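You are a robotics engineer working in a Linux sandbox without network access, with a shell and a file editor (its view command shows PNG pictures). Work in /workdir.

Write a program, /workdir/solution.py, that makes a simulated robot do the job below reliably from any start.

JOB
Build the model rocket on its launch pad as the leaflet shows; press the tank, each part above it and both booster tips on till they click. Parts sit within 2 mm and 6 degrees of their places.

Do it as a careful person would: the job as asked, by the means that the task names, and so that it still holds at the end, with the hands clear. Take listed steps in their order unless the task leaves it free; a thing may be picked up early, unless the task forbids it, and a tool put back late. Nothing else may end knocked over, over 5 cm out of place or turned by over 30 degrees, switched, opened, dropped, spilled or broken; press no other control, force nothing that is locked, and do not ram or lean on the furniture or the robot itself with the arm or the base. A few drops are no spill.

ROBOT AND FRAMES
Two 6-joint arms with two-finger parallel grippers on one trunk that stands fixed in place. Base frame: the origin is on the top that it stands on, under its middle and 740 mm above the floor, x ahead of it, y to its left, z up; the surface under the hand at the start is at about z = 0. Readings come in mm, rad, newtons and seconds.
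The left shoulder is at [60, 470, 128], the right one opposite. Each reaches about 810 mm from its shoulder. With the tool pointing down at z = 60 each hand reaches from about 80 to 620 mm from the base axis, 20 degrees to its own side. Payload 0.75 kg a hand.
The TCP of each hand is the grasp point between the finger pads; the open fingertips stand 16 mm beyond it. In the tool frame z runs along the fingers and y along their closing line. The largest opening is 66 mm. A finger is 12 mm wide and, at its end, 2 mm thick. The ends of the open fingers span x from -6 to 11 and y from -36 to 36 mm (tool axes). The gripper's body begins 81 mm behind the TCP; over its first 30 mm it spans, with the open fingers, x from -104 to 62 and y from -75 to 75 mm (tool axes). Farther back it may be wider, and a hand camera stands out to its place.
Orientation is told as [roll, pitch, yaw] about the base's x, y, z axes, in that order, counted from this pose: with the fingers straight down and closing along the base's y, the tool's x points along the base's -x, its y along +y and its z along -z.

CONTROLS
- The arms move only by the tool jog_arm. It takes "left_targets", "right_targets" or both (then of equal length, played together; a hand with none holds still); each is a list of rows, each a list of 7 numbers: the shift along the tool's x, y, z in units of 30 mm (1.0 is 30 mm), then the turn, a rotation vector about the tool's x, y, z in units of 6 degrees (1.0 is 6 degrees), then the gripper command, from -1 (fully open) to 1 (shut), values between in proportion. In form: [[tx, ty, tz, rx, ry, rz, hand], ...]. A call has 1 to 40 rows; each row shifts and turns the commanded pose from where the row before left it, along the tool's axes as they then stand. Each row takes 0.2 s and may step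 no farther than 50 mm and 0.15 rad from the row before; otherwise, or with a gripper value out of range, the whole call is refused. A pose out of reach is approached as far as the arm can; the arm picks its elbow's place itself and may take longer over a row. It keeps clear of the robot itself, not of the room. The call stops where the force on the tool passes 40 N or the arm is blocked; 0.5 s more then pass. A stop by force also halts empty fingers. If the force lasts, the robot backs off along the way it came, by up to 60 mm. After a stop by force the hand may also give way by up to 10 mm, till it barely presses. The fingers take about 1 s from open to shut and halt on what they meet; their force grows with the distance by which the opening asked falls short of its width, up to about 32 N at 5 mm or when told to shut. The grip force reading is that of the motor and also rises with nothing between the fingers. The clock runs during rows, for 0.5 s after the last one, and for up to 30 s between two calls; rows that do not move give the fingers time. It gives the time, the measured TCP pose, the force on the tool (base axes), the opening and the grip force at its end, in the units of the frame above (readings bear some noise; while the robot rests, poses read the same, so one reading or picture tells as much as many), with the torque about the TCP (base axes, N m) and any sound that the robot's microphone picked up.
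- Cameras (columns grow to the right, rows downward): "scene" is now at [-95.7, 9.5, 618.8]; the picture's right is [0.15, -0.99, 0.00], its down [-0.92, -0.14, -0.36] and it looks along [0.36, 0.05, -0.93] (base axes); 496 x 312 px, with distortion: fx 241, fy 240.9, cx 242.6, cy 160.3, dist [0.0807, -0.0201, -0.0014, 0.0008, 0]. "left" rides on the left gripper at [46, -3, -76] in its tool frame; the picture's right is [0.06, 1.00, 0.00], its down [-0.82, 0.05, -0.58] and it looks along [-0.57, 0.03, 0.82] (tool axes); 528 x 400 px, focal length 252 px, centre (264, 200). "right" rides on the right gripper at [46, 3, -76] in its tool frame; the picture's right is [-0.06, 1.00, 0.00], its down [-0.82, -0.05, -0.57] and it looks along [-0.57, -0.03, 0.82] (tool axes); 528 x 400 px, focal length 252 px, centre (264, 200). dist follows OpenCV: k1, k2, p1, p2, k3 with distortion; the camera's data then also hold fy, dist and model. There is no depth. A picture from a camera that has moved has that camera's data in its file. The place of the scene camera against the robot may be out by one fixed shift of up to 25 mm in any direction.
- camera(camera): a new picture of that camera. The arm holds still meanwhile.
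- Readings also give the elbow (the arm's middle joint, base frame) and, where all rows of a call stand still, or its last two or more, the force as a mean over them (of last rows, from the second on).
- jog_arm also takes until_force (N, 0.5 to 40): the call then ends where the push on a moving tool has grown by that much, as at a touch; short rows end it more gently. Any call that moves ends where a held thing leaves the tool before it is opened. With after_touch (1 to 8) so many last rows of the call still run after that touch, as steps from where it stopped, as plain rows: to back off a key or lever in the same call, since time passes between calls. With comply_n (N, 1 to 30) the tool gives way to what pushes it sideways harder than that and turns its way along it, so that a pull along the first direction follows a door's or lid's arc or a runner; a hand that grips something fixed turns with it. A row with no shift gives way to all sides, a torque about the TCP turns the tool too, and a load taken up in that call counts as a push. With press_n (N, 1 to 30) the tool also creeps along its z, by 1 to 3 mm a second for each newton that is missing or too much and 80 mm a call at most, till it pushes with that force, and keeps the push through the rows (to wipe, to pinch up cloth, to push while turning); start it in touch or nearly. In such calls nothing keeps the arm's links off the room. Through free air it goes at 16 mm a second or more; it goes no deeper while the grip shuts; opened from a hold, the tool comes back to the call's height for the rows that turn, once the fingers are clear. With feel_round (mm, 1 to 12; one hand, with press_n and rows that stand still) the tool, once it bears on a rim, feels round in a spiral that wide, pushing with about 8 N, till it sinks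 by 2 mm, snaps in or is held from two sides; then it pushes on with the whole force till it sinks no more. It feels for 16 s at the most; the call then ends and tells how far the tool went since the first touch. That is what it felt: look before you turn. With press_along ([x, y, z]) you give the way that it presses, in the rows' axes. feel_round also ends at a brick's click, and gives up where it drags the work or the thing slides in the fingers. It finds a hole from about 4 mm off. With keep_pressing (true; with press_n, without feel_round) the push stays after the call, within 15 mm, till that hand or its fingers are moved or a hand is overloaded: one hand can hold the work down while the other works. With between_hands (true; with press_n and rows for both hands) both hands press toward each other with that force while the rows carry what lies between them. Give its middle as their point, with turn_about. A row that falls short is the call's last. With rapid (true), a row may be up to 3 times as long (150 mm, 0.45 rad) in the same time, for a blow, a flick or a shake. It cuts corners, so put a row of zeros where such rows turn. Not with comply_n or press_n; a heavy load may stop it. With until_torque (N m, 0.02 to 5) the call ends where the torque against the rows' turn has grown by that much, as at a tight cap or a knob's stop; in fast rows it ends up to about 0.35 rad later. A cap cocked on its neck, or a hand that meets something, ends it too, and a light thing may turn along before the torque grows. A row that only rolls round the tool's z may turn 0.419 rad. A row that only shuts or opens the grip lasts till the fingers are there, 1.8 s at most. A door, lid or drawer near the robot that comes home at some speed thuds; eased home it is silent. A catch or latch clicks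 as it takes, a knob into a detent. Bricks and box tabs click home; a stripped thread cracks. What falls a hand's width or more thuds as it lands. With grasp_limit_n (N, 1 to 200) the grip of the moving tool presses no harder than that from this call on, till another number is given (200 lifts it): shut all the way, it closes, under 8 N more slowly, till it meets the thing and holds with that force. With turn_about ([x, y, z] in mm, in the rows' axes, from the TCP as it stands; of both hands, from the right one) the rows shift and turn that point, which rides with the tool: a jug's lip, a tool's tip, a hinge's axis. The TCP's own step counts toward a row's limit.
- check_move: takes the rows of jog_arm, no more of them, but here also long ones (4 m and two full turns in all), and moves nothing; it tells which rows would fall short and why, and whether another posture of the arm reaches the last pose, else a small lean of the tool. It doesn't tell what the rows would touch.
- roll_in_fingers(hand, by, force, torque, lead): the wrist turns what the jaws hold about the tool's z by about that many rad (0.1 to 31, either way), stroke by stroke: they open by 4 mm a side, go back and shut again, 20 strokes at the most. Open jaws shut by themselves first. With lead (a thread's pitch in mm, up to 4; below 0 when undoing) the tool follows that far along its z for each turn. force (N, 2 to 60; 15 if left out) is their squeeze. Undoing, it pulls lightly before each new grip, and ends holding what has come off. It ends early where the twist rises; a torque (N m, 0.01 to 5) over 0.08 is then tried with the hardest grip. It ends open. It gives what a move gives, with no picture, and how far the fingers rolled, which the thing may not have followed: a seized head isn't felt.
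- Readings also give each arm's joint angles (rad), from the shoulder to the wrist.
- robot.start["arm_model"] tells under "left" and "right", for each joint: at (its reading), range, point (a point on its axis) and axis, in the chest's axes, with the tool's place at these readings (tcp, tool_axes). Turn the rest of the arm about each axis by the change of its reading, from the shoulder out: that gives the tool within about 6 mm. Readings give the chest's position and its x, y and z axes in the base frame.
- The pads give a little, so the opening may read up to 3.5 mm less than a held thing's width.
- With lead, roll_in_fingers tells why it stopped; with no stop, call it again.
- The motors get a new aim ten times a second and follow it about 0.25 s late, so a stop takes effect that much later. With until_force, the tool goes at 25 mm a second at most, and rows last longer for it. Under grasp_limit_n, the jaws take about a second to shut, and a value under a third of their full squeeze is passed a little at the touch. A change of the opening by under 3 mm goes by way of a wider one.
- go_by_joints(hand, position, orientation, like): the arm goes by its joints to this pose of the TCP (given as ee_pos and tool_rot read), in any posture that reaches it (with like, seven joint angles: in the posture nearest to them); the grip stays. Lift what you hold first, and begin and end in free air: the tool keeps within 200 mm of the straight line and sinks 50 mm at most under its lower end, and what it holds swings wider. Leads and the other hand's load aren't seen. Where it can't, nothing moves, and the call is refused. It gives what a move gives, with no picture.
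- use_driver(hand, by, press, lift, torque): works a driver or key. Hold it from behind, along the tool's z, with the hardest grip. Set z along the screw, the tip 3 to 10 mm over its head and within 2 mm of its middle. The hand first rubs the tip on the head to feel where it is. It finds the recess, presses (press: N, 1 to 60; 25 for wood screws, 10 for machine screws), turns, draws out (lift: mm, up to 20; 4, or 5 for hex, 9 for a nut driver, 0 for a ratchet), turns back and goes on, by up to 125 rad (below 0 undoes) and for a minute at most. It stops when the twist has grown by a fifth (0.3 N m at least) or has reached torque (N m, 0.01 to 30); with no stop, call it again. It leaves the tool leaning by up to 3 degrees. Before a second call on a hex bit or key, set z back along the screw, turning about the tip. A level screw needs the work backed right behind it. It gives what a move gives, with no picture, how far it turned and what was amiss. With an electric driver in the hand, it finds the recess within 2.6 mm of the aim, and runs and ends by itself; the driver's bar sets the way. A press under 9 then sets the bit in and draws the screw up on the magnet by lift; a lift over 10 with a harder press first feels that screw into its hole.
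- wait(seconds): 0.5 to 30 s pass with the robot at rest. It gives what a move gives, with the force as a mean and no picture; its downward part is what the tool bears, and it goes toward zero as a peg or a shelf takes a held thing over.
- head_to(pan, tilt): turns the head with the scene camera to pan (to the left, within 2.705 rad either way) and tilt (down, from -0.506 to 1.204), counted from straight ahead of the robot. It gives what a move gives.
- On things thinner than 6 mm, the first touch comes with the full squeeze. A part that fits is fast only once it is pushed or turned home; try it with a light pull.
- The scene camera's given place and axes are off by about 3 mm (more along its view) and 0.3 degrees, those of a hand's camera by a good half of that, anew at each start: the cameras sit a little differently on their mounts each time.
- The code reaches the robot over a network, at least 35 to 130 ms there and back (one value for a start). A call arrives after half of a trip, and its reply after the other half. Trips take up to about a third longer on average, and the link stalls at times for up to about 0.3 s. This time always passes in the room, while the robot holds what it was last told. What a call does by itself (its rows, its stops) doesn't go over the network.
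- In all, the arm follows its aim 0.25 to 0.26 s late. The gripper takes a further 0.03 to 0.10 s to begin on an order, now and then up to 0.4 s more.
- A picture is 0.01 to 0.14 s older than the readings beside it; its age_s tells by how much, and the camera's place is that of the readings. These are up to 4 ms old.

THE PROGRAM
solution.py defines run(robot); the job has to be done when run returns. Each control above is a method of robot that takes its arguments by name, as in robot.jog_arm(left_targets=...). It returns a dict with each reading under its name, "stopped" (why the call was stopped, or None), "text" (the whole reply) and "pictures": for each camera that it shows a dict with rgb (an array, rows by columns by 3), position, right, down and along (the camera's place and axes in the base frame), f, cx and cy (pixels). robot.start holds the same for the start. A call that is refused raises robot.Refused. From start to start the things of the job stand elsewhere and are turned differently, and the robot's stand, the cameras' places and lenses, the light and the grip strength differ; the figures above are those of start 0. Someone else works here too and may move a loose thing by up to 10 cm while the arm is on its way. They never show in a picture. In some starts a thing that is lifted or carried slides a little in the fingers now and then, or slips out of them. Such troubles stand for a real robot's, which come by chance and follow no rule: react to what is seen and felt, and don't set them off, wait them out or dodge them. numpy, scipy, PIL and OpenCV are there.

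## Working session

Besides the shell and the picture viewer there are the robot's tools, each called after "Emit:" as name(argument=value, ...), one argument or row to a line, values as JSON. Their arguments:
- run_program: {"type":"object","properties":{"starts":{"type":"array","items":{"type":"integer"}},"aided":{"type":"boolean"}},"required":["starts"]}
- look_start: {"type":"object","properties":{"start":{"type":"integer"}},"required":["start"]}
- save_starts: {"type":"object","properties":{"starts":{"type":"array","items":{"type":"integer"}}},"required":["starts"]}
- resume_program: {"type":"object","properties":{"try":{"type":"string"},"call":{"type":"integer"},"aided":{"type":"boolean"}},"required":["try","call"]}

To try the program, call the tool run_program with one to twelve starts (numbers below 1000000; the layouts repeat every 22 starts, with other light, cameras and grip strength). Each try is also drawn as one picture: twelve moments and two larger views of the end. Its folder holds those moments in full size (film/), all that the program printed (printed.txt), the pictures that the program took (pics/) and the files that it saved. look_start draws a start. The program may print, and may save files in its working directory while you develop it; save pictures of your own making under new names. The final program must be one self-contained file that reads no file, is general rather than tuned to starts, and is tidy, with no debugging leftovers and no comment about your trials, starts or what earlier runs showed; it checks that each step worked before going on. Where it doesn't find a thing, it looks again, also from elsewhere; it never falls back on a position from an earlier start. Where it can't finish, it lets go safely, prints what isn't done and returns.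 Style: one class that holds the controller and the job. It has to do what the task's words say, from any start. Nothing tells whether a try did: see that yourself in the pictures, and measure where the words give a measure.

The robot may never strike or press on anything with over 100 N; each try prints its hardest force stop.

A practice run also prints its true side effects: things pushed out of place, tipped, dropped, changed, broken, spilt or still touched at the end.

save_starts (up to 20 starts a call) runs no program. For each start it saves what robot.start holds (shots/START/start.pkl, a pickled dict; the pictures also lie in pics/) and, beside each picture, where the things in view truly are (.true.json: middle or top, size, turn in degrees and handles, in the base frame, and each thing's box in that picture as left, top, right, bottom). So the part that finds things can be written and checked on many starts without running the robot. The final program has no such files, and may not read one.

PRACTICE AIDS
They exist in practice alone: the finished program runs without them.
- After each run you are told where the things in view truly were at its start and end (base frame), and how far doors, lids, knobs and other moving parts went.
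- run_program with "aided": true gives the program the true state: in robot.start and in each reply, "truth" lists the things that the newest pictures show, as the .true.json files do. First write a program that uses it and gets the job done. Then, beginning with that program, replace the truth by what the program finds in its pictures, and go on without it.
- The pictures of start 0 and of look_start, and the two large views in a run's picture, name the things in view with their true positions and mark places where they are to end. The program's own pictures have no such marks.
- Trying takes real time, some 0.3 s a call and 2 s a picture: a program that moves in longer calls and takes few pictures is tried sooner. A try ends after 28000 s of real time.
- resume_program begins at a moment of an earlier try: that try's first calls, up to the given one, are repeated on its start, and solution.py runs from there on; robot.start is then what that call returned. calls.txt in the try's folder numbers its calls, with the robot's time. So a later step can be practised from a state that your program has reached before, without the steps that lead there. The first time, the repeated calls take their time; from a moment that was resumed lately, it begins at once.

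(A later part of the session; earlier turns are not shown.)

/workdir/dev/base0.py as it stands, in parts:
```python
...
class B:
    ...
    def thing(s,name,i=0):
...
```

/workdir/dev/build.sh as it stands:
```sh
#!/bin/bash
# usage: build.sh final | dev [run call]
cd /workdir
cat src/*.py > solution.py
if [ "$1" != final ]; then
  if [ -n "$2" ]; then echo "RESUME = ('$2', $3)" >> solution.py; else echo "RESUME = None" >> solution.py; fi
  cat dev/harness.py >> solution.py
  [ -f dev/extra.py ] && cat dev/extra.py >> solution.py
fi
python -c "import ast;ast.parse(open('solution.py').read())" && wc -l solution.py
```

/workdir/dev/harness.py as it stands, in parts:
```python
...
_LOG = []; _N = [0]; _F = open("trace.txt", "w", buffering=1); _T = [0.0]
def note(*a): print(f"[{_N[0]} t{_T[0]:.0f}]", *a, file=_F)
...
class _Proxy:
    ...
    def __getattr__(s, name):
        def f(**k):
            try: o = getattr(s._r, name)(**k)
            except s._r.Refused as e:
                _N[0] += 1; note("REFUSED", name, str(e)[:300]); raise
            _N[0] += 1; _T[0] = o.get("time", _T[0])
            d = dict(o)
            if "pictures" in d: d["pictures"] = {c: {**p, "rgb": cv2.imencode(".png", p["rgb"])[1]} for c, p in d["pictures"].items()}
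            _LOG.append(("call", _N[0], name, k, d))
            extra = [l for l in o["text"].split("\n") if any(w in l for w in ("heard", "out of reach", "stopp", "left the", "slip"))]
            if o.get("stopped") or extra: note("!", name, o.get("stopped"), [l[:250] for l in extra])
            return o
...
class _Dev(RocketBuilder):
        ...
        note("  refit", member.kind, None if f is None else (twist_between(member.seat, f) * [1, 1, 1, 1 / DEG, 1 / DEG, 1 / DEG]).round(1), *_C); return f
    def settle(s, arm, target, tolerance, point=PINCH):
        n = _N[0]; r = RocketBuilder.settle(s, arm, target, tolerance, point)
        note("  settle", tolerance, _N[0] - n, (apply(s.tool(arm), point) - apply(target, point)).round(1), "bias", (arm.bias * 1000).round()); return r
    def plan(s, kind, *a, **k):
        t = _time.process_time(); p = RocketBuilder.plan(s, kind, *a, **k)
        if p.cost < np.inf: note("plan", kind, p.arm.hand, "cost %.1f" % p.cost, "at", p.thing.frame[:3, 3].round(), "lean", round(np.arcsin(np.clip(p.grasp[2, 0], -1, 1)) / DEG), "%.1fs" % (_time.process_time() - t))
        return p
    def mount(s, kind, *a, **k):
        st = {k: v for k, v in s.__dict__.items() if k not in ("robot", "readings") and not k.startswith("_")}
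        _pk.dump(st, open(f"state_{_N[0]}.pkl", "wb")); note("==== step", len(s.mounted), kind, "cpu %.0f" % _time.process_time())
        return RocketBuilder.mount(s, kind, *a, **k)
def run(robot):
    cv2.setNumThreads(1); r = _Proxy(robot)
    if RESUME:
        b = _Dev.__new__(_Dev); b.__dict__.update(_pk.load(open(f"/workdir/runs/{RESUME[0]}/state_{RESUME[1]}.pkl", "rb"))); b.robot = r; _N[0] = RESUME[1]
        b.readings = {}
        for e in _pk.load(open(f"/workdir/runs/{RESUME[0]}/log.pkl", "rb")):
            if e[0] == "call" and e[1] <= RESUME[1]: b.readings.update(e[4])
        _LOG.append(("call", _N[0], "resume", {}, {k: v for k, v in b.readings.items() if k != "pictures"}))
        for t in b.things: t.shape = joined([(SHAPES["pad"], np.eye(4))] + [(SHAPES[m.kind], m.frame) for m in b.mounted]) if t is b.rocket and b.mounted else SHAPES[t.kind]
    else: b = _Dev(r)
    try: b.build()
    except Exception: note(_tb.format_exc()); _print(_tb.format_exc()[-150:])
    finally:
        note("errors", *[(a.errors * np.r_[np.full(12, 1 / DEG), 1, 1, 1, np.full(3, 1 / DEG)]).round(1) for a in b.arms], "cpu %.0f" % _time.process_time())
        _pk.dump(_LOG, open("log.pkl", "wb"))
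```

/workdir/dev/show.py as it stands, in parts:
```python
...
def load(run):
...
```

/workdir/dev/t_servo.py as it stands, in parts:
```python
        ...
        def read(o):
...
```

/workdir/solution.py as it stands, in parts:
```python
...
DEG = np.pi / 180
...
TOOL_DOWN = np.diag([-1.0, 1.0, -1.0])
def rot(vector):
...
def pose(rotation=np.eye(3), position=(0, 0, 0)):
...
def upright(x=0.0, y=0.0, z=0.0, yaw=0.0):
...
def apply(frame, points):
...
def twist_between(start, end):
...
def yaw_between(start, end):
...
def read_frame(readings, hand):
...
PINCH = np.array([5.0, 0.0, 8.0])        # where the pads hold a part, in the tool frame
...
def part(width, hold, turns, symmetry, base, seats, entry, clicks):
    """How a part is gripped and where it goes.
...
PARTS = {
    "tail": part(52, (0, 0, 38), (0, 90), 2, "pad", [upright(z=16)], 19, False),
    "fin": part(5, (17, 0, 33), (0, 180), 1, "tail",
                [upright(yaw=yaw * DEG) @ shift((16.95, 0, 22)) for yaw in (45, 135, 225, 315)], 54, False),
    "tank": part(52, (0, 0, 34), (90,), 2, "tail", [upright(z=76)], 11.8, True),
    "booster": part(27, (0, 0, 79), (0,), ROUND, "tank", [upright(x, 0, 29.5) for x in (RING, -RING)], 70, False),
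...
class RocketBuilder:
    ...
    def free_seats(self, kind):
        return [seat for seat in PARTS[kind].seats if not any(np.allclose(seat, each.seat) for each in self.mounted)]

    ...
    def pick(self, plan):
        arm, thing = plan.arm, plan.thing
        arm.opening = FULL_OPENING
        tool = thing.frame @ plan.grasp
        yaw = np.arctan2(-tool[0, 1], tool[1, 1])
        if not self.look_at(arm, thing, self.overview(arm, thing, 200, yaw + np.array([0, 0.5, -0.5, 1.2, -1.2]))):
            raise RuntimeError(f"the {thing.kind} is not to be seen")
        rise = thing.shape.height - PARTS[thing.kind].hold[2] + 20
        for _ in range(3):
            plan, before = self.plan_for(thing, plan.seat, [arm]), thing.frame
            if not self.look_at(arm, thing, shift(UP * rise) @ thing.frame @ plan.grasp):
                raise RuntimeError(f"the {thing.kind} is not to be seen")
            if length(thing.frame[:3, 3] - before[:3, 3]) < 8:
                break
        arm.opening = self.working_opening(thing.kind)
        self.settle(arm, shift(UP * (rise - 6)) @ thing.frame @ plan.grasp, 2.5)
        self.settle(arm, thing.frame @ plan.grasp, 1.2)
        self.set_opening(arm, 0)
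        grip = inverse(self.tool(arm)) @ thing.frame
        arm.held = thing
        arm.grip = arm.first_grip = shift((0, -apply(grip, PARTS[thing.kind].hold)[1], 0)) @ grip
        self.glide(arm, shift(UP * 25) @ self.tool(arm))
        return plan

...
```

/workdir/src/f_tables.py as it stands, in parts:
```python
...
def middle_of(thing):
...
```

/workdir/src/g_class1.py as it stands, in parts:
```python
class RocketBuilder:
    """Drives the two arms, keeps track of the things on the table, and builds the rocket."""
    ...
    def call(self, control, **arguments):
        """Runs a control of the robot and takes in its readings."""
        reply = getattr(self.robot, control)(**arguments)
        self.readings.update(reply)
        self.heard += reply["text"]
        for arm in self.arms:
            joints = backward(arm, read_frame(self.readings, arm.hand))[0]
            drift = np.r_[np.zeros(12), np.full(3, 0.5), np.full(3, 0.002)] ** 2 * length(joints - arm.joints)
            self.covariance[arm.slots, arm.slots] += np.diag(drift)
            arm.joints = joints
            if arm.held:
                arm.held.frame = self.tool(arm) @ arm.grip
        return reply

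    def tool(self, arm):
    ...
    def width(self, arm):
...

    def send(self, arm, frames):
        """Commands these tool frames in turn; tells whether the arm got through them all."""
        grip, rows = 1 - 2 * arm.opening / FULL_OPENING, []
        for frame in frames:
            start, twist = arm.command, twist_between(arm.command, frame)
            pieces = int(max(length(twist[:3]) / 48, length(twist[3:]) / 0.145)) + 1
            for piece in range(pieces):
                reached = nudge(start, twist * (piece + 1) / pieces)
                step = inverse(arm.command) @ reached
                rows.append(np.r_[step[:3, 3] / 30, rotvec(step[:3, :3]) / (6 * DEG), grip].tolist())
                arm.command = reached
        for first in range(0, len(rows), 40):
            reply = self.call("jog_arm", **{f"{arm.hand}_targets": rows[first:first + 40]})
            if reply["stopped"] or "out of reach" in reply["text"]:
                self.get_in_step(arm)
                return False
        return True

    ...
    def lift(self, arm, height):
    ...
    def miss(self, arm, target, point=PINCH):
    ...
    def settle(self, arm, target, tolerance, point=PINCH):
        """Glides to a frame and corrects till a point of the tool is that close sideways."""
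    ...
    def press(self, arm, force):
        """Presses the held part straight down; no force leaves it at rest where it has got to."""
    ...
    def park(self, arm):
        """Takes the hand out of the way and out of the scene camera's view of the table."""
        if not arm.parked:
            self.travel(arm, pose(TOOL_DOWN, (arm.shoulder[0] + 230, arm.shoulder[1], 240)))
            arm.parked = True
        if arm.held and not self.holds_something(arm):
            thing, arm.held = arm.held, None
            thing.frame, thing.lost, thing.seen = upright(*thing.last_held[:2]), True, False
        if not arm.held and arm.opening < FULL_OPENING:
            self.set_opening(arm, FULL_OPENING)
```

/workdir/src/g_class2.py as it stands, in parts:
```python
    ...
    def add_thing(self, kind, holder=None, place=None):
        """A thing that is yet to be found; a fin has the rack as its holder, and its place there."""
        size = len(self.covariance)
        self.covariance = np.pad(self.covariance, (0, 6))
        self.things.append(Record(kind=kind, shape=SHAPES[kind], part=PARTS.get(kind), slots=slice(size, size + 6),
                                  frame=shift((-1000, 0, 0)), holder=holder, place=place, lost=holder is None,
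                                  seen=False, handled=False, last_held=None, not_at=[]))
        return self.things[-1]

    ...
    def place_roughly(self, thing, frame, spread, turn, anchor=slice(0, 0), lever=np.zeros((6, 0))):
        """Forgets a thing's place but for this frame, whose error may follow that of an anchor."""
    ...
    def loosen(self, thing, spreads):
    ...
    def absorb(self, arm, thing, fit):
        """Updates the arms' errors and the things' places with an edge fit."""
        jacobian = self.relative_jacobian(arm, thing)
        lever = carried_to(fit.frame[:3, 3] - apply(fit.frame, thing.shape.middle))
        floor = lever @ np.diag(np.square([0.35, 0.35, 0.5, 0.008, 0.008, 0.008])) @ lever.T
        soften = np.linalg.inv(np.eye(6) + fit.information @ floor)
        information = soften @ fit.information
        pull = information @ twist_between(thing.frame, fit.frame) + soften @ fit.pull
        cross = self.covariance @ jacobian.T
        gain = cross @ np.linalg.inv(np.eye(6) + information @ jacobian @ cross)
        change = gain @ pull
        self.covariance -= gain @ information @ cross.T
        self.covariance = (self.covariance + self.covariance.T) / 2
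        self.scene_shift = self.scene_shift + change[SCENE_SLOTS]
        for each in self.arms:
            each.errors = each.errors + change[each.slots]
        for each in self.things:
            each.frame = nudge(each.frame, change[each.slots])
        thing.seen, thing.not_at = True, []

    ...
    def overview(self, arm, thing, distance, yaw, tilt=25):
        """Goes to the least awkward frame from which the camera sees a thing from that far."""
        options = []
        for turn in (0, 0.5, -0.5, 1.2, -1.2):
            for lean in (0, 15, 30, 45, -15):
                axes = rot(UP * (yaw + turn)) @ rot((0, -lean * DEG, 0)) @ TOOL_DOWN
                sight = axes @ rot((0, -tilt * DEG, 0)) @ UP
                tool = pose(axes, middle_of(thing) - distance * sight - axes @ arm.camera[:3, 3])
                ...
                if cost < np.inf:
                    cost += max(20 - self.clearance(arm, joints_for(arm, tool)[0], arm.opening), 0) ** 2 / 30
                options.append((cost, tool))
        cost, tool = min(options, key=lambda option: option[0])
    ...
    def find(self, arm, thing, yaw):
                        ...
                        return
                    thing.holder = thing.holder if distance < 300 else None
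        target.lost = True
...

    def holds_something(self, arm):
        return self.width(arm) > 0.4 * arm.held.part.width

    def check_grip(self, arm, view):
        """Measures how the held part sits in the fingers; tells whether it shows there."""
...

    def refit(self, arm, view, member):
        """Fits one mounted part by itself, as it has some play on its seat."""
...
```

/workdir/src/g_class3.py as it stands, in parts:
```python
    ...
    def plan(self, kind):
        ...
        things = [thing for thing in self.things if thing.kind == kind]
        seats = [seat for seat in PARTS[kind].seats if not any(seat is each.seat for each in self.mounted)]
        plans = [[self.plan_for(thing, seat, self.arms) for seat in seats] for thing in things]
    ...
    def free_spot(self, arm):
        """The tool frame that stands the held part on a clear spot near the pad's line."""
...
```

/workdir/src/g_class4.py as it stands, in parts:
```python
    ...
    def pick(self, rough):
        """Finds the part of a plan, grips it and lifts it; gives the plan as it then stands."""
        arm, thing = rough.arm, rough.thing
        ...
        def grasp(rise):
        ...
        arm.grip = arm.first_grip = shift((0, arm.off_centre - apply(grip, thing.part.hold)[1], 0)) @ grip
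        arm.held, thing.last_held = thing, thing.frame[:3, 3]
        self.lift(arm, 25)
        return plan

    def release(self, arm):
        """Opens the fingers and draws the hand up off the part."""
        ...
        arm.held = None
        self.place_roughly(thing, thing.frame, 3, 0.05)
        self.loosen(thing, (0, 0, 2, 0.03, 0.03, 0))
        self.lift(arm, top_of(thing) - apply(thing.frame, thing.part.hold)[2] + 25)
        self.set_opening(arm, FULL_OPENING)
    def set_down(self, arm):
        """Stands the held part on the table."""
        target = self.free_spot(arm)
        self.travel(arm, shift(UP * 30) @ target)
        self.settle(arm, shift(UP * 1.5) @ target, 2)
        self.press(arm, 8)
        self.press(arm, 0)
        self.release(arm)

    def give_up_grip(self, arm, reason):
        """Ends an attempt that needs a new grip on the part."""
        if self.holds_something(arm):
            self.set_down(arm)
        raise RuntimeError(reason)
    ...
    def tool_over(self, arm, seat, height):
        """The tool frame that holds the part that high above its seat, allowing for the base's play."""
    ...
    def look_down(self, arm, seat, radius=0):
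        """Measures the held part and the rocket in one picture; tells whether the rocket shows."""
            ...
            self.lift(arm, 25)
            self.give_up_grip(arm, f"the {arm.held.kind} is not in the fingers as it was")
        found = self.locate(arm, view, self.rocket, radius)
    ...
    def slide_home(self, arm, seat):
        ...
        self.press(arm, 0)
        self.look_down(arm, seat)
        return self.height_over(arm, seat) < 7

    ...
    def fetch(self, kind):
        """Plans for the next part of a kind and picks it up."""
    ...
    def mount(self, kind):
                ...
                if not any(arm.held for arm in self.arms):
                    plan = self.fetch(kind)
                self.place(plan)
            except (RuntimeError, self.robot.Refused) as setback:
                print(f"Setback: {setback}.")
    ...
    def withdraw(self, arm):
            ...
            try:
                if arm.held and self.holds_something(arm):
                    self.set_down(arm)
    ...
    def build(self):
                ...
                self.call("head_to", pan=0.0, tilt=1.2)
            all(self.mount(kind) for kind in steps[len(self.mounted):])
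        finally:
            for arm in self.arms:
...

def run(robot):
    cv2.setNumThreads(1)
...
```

```bash
cd /workdir; cat > dev/ed.py <<'E'
def sub(path, old, new, count=1):
    path = '/workdir/' + path
    s = open(path).read(); assert old in s, (path, old); open(path, 'w').write(s.replace(old, new, count))
E
cd dev; python - <<'E'
from ed import sub
sub('src/g_class3.py','any(seat is each.seat for','any(np.allclose(seat, each.seat) for')
sub('src/g_class2.py','thing.seen, thing.not_at = True, []','thing.seen, thing.lost, thing.not_at = True, False, []')
sub('src/g_class2.py','handled=False, last_held=None, not_at','handled=False, not_at')
sub('src/g_class1.py','            if arm.held:\n                arm.held.frame','            if self.holds_something(arm):\n                arm.held.frame')
sub('src/g_class1.py','upright(*thing.last_held[:2])','upright(*thing.frame[:2, 3])')
sub('src/g_class2.py','''    def holds_something(self, arm):
        return self.width(arm) > 0.4 * arm.held.part.width

''','')
sub('src/g_class1.py','''    def send(self''','''    def holds_something(self, arm):
        return arm.held is not None and self.width(arm) > 0.4 * arm.held.part.width

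    def send(self''')
sub('src/g_class4.py','''        arm.held, thing.last_held = thing, thing.frame[:3, 3]
        self.lift(arm, 25)
''','''        arm.held = thing
''')
sub('src/g_class4.py','grips it and lifts it;','and grips it;')
sub('src/g_class4.py','Finds the part of a plan, and','Finds the part of a plan and')
sub('src/g_class4.py','''                    plan = self.fetch(kind)
''','''                    plan = self.fetch(kind)
                    self.lift(plan.arm, 25)
''')
sub('src/g_class4.py','''        self.look_down(arm, seat)
        return self.height_over''','''        return self.height_over''')
sub('src/g_class4.py','            self.lift(arm, 25)\n            self.give_up','            self.give_up')
sub('src/g_class4.py','if arm.held and self.holds_something(arm):','if self.holds_something(arm):')
sub('src/g_class4.py','''        target = self.free_spot(arm)
''','''        thing, target = arm.held, self.free_spot(arm)
''')
sub('src/g_class4.py','''        self.press(arm, 0)
        self.release(arm)
''','''        self.press(arm, 0)
        self.release(arm)
        self.place_roughly(thing, upright(*thing.frame[:2, 3], 0, yaw_between(np.eye(4), thing.frame)), 3, 0.05)
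''')
sub('src/g_class4.py','''        self.place_roughly(thing, thing.frame, 3, 0.05)
        self.loosen(thing, (0, 0, 2, 0.03, 0.03, 0))
''','''        self.place_roughly(thing, thing.frame, 3, 0.05)
''')
sub('src/g_class4.py','''            all(self.mount(kind) for kind in steps[len(self.mounted):])
''','''            for kind in steps[len(self.mounted):]:
                if not self.mount(kind):
                    break
''')
sub('src/g_class2.py','thing.holder = thing.holder if distance < 300 else None','target, thing.holder = thing, None')
sub('src/g_class2.py','arm.opening), 0) ** 2 / 30','arm.opening), 0) ** 2 / 15')
s=open('harness.py').read()
s=s[:s.index('    def refit(s')]+'''    def settle(s, arm, target, tolerance, point=PINCH):
        n = _N[0]; r = RocketBuilder.settle(s, arm, target, tolerance, point)
        note("  settle", tolerance, _N[0] - n, (apply(s.tool(arm), point) - apply(target, point)).round(1), "bias", (arm.bias * 1000).round()); return r
    def height_over(s, arm, seat):
        m = s.miss(arm, s.tool_over(arm, seat, 0), arm.grip[:3, 3])
        if s.__dict__.get("_last") != _N[0]: note("  ins", arm.held.kind, arm.push, m.round(1), (twist_between(s.tool_over(arm, seat, 0), s.tool(arm))[3:] / DEG).round(1), s.readings[f"{arm.hand}_wrist_force"])
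        s._last = _N[0]; return RocketBuilder.height_over(s, arm, seat)
    def enter(s, arm, seat, aside):
        note(" enter", arm.held.kind, aside); s._seat = seat; return RocketBuilder.enter(s, arm, seat, aside)
    def click_home(s, arm, seat):
        r = RocketBuilder.click_home(s, arm, seat); note(" click", arm.held.kind, r, "%.1f" % s.height_over(arm, seat)); return r
    def slide_home(s, arm, seat):
        r = RocketBuilder.slide_home(s, arm, seat); note(" slide", arm.held.kind, r, "%.1f" % s.height_over(arm, seat)); return r
    def inspect(s, arm, thing, seat):
        try: return RocketBuilder.inspect(s, arm, thing, seat)
        finally: note(" inspect", thing.kind, (twist_between(s.rocket.frame @ seat, thing.frame) * [1, 1, 1, 1 / DEG, 1 / DEG, 1 / DEG]).round(1))
    def seek(s, view, thing, *a):
        lost, b = thing.lost, middle_of(thing); RocketBuilder.seek(s, view, thing, *a)
        note(" seek", thing.kind, "lost" if lost else "vacated", b.round(), "->", middle_of(thing).round(), "yaw %.0f" % (yaw_between(np.eye(4), thing.frame) / DEG))
    def set_down(s, arm):
        note(" set_down", arm.held.kind); return RocketBuilder.set_down(s, arm)
    def plan(s, kind, *a, **k):
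        t = _time.process_time(); p = RocketBuilder.plan(s, kind, *a, **k)
        if p.cost < np.inf: note("plan", kind, p.arm.hand, "cost %.1f" % p.cost, "at", p.thing.frame[:3, 3].round(), "lean", round(np.arcsin(np.clip(p.grasp[2, 0], -1, 1)) / DEG), "regrip" * p.regrip, "%.1fs" % (_time.process_time() - t))
        else: note("plan", kind, "inf")
        return p
    def _dump(s):
        st = {k: v for k, v in s.__dict__.items() if k not in ("robot", "readings") and not k.startswith("_")}
        if s.scene: st["scene"] = Record(image=s.scene.image.astype(np.float16))
        _pk.dump(st, open(f"state_{_N[0]}.pkl", "wb"))
    def survey(s):
        if not any(a.held for a in s.arms) and s.__dict__.get("_dumped") != _N[0]: s._dump()
        s._dumped = _N[0]; return RocketBuilder.survey(s)
    def mount(s, kind, *a, **k):
        note("==== step", len(s.mounted), kind, "cpu %.0f" % _time.process_time())
        return RocketBuilder.mount(s, kind, *a, **k)
'''+s[s.index('def run(robot)'):]
s=s.replace('''        for t in b.things: t.shape =''','''        if b.scene: b.scene.image = b.scene.image.astype(np.float32)
        for t in b.things: t.part = PARTS.get(t.kind)
        for t in b.things: t.shape =''')
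s=s.replace('''            if o.get("stopped") or extra: note''','''            if o.get("truth") and name == "camera": _LOG.append(("truth", _N[0], o["truth"]))
            if o.get("stopped") or extra: note''')
open('harness.py','w').write(s)
E
cd ..; cat > dev/fake.py <<'E'
# offline dry run: ideal robot, returns the start's pictures
import sys,pickle,os
os.makedirs('/tmp/fake',exist_ok=True); os.chdir('/tmp/fake')
exec(open('/workdir/solution.py').read())
class Fake:
    Refused=ValueError
    def __init__(s,n):
        s.start=pickle.load(open(f'/workdir/shots/{n}/start.pkl','rb')); s.T={h:read_frame(s.start,h) for h in('left','right')}; s.o={k:v for k,v in s.start.items() if k!='pictures'}
        s.o['text']='snap'
    def rd(s):
        for h,T in s.T.items(): s.o[h+'_ee_pos']=T[:3,3].tolist(); s.o[h+'_tool_rot']=Rotation.from_matrix(T[:3,:3]@TOOL_DOWN).as_euler('xyz').tolist()
        return dict(s.o)
    def jog_arm(s,**k):
        for h in s.T:
            for r in k.get(h+'_targets',[]):
                s.T[h]=s.T[h]@pose(rot(np.array(r[3:6])*6*DEG),np.array(r[:3])*30); s.o['time']+=.2
                s.o[h+'_grip_width']=(1-r[6])*33 if r[6]<.99 else CUR[0].part.width-1
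        return s.rd()
    def go_by_joints(s,hand,position,orientation,like=None): s.T[hand]=pose(Rotation.from_euler('xyz',orientation).as_matrix()@TOOL_DOWN,position); return s.rd()
    def head_to(s,**k): return s.rd()
    def camera(s,camera): return dict(text='',pictures={camera:s.start['pictures'][camera]})
CUR=[None]
if __name__=='__main__':
    def loc(s,arm,view,thing,*a,**k):
        if thing.part: CUR[0]=thing
        return True
    _Dev.locate=loc; _Dev.check_grip=lambda *a,**k:True; _Dev.refit=lambda *a,**k:None
    motor_aim=lambda arm,joints,direction: joints
    run(Fake(int(sys.argv[1])))
E
dev/build.sh dev; time python dev/fake.py 0; grep -v "settle\| ins " /tmp/fake/trace.txt | cut -c1-150 | head -70
```

```text
1719 solution.py
The rocket is built.
[3 t0] ==== step 0 tail cpu 1
[6 t6]  seek leaflet lost [-904.    0.  132.] -> [495.  95. 132.] yaw 0
[6 t6]  seek pad lost [-1000.     0.    18.] -> [132.  -8.  18.] yaw 0
[6 t6]  seek tank lost [-1000.     0.    34.] -> [  18. -200.   34.] yaw 84
[6 t6]  seek rack lost [-1000.     0.     2.] -> [ 69. 191.   2.] yaw 0
[6 t6]  seek stand lost [-1000.     0.    18.] -> [240. 255.  18.] yaw 96
[6 t6]  seek tail lost [-1000.     0.    36.] -> [ 150. -251.   36.] yaw 0
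[6 t6]  seek booster lost [-1000.     0.    48.] -> [249. 146.  48.] yaw 0
[6 t6]  seek booster lost [-1000.     0.    48.] -> [-50. 310.  48.] yaw 0
[6 t6]  seek upper stage lost [-1000.     0.    24.] -> [ 238. -123.   24.] yaw 0
[6 t6]  seek nose lost [-1000.     0.    24.] -> [ 160. -375.   24.] yaw 0
[6 t6]  seek adapter lost [-1000.     0.    16.] -> [300. -40.  16.] yaw 0
[6 t6]  seek tip lost [-1000.     0.    15.] -> [315. 259.  15.] yaw 0
[6 t6]  seek tip lost [-1000.     0.    15.] -> [323. 166.  15.] yaw 0
[6 t6] plan tail right cost 0.0 at [ 150. -251.    0.] lean 0  0.1s
[13 t22] plan tail right cost 0.0 at [ 150. -251.    0.] lean 0  0.1s
[27 t34]  enter tail [0. 0. 0.]
[36 t38]  slide tail True 2.0
[40 t39]  inspect tail [0. 0. 0. 0. 0. 0.]
[40 t39] ==== step 1 fin cpu 9
[42 t44] plan fin left cost 3.1 at [ 44. 168.   5.] lean 10  3.4s
[49 t59] plan fin left cost 3.1 at [ 44. 168.   5.] lean 10  3.3s
[63 t70]  enter fin [0. 0. 0.]
[72 t75]  slide fin True 2.0
[76 t76]  inspect fin [0. 0. 0. 0. 0. 0.]
[76 t76] ==== step 2 fin cpu 18
[78 t80] plan fin left cost 3.3 at [ 44. 214.   5.] lean 10  2.2s
[92 t94]  enter fin [0. 0. 0.]
[101 t98]  slide fin True 2.0
[105 t100]  inspect fin [0. 0. 0. 0. 0. 0.]
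[105 t100] ==== step 3 fin cpu 22
[107 t105] plan fin left cost 3.8 at [ 44. 260.   5.] lean 10  1.1s
[121 t117]  enter fin [0. 0. 0.]
[130 t121]  slide fin True 2.0
[134 t123]  inspect fin [0. 0. 0. 0. 0. 0.]
[134 t123] ==== step 4 fin cpu 24
[136 t127] plan fin left cost 6.5 at [ 44. 122.   5.] lean 0  0.3s
[151 t144]  enter fin [0. 0. 0.]
[160 t148]  slide fin True 2.0
[164 t150]  inspect fin [0. 0. 0. 0. 0. 0.]
[164 t150] ==== step 5 tank cpu 26
[166 t158] plan tank right cost 1.9 at [  18. -200.    0.] lean 0  0.1s
[180 t173]  enter tank [0. 0. 0.]
[187 t176]  click tank True 7.3
[190 t177] ==== step 6 booster cpu 28
[192 t181] plan booster left cost 1.2 at [249. 146.   0.] lean 0  4.2s
[206 t193]  enter booster [0. 0. 0.]
[215 t198]  slide booster True 2.0
[219 t199]  inspect booster [0. 0. 0. 0. 0. 0.]
[219 t199] ==== step 7 booster cpu 34
[221 t204] plan booster left cost 1.4 at [-50. 310.   0.] lean 0  1.2s
[235 t218]  enter booster [0. 0. 0.]
[244 t223]  slide booster True 2.0
[248 t225]  inspect booster [0. 0. 0. 0. 0. 0.]
[248 t225] ==== step 8 tip cpu 38
[250 t229] plan tip left cost 0.5 at [315. 259.   0.] lean 0  3.3s
[264 t240]  enter tip [0. 0. 0.]
[271 t242]  click tip True 3.8
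[274 t244] ==== step 9 tip cpu 43
[276 t248] plan tip left cost 0.6 at [323. 166.   0.] lean 0  0.8s
[290 t259]  enter tip [0. 0. 0.]
[297 t262]  click tip True 3.8
[300 t264] ==== step 10 adapter cpu 46
[302 t268] plan adapter right cost 0.3 at [300. -40.   0.] lean 0  0.7s
[316 t279]  enter adapter [0. 0. 0.]
[323 t282]  click adapter True 4.5
[326 t284] ==== step 11 upper stage cpu 48
[328 t288] plan upper stage right cost 0.0 at [ 238. -123.    0.] lean 0  0.2s
[342 t298]  enter upper stage [0. 0. 0.]
[349 t301]  click upper stage True 4.5
real	0m54.704s
user	0m52.828s
sys	0m0.787s
```

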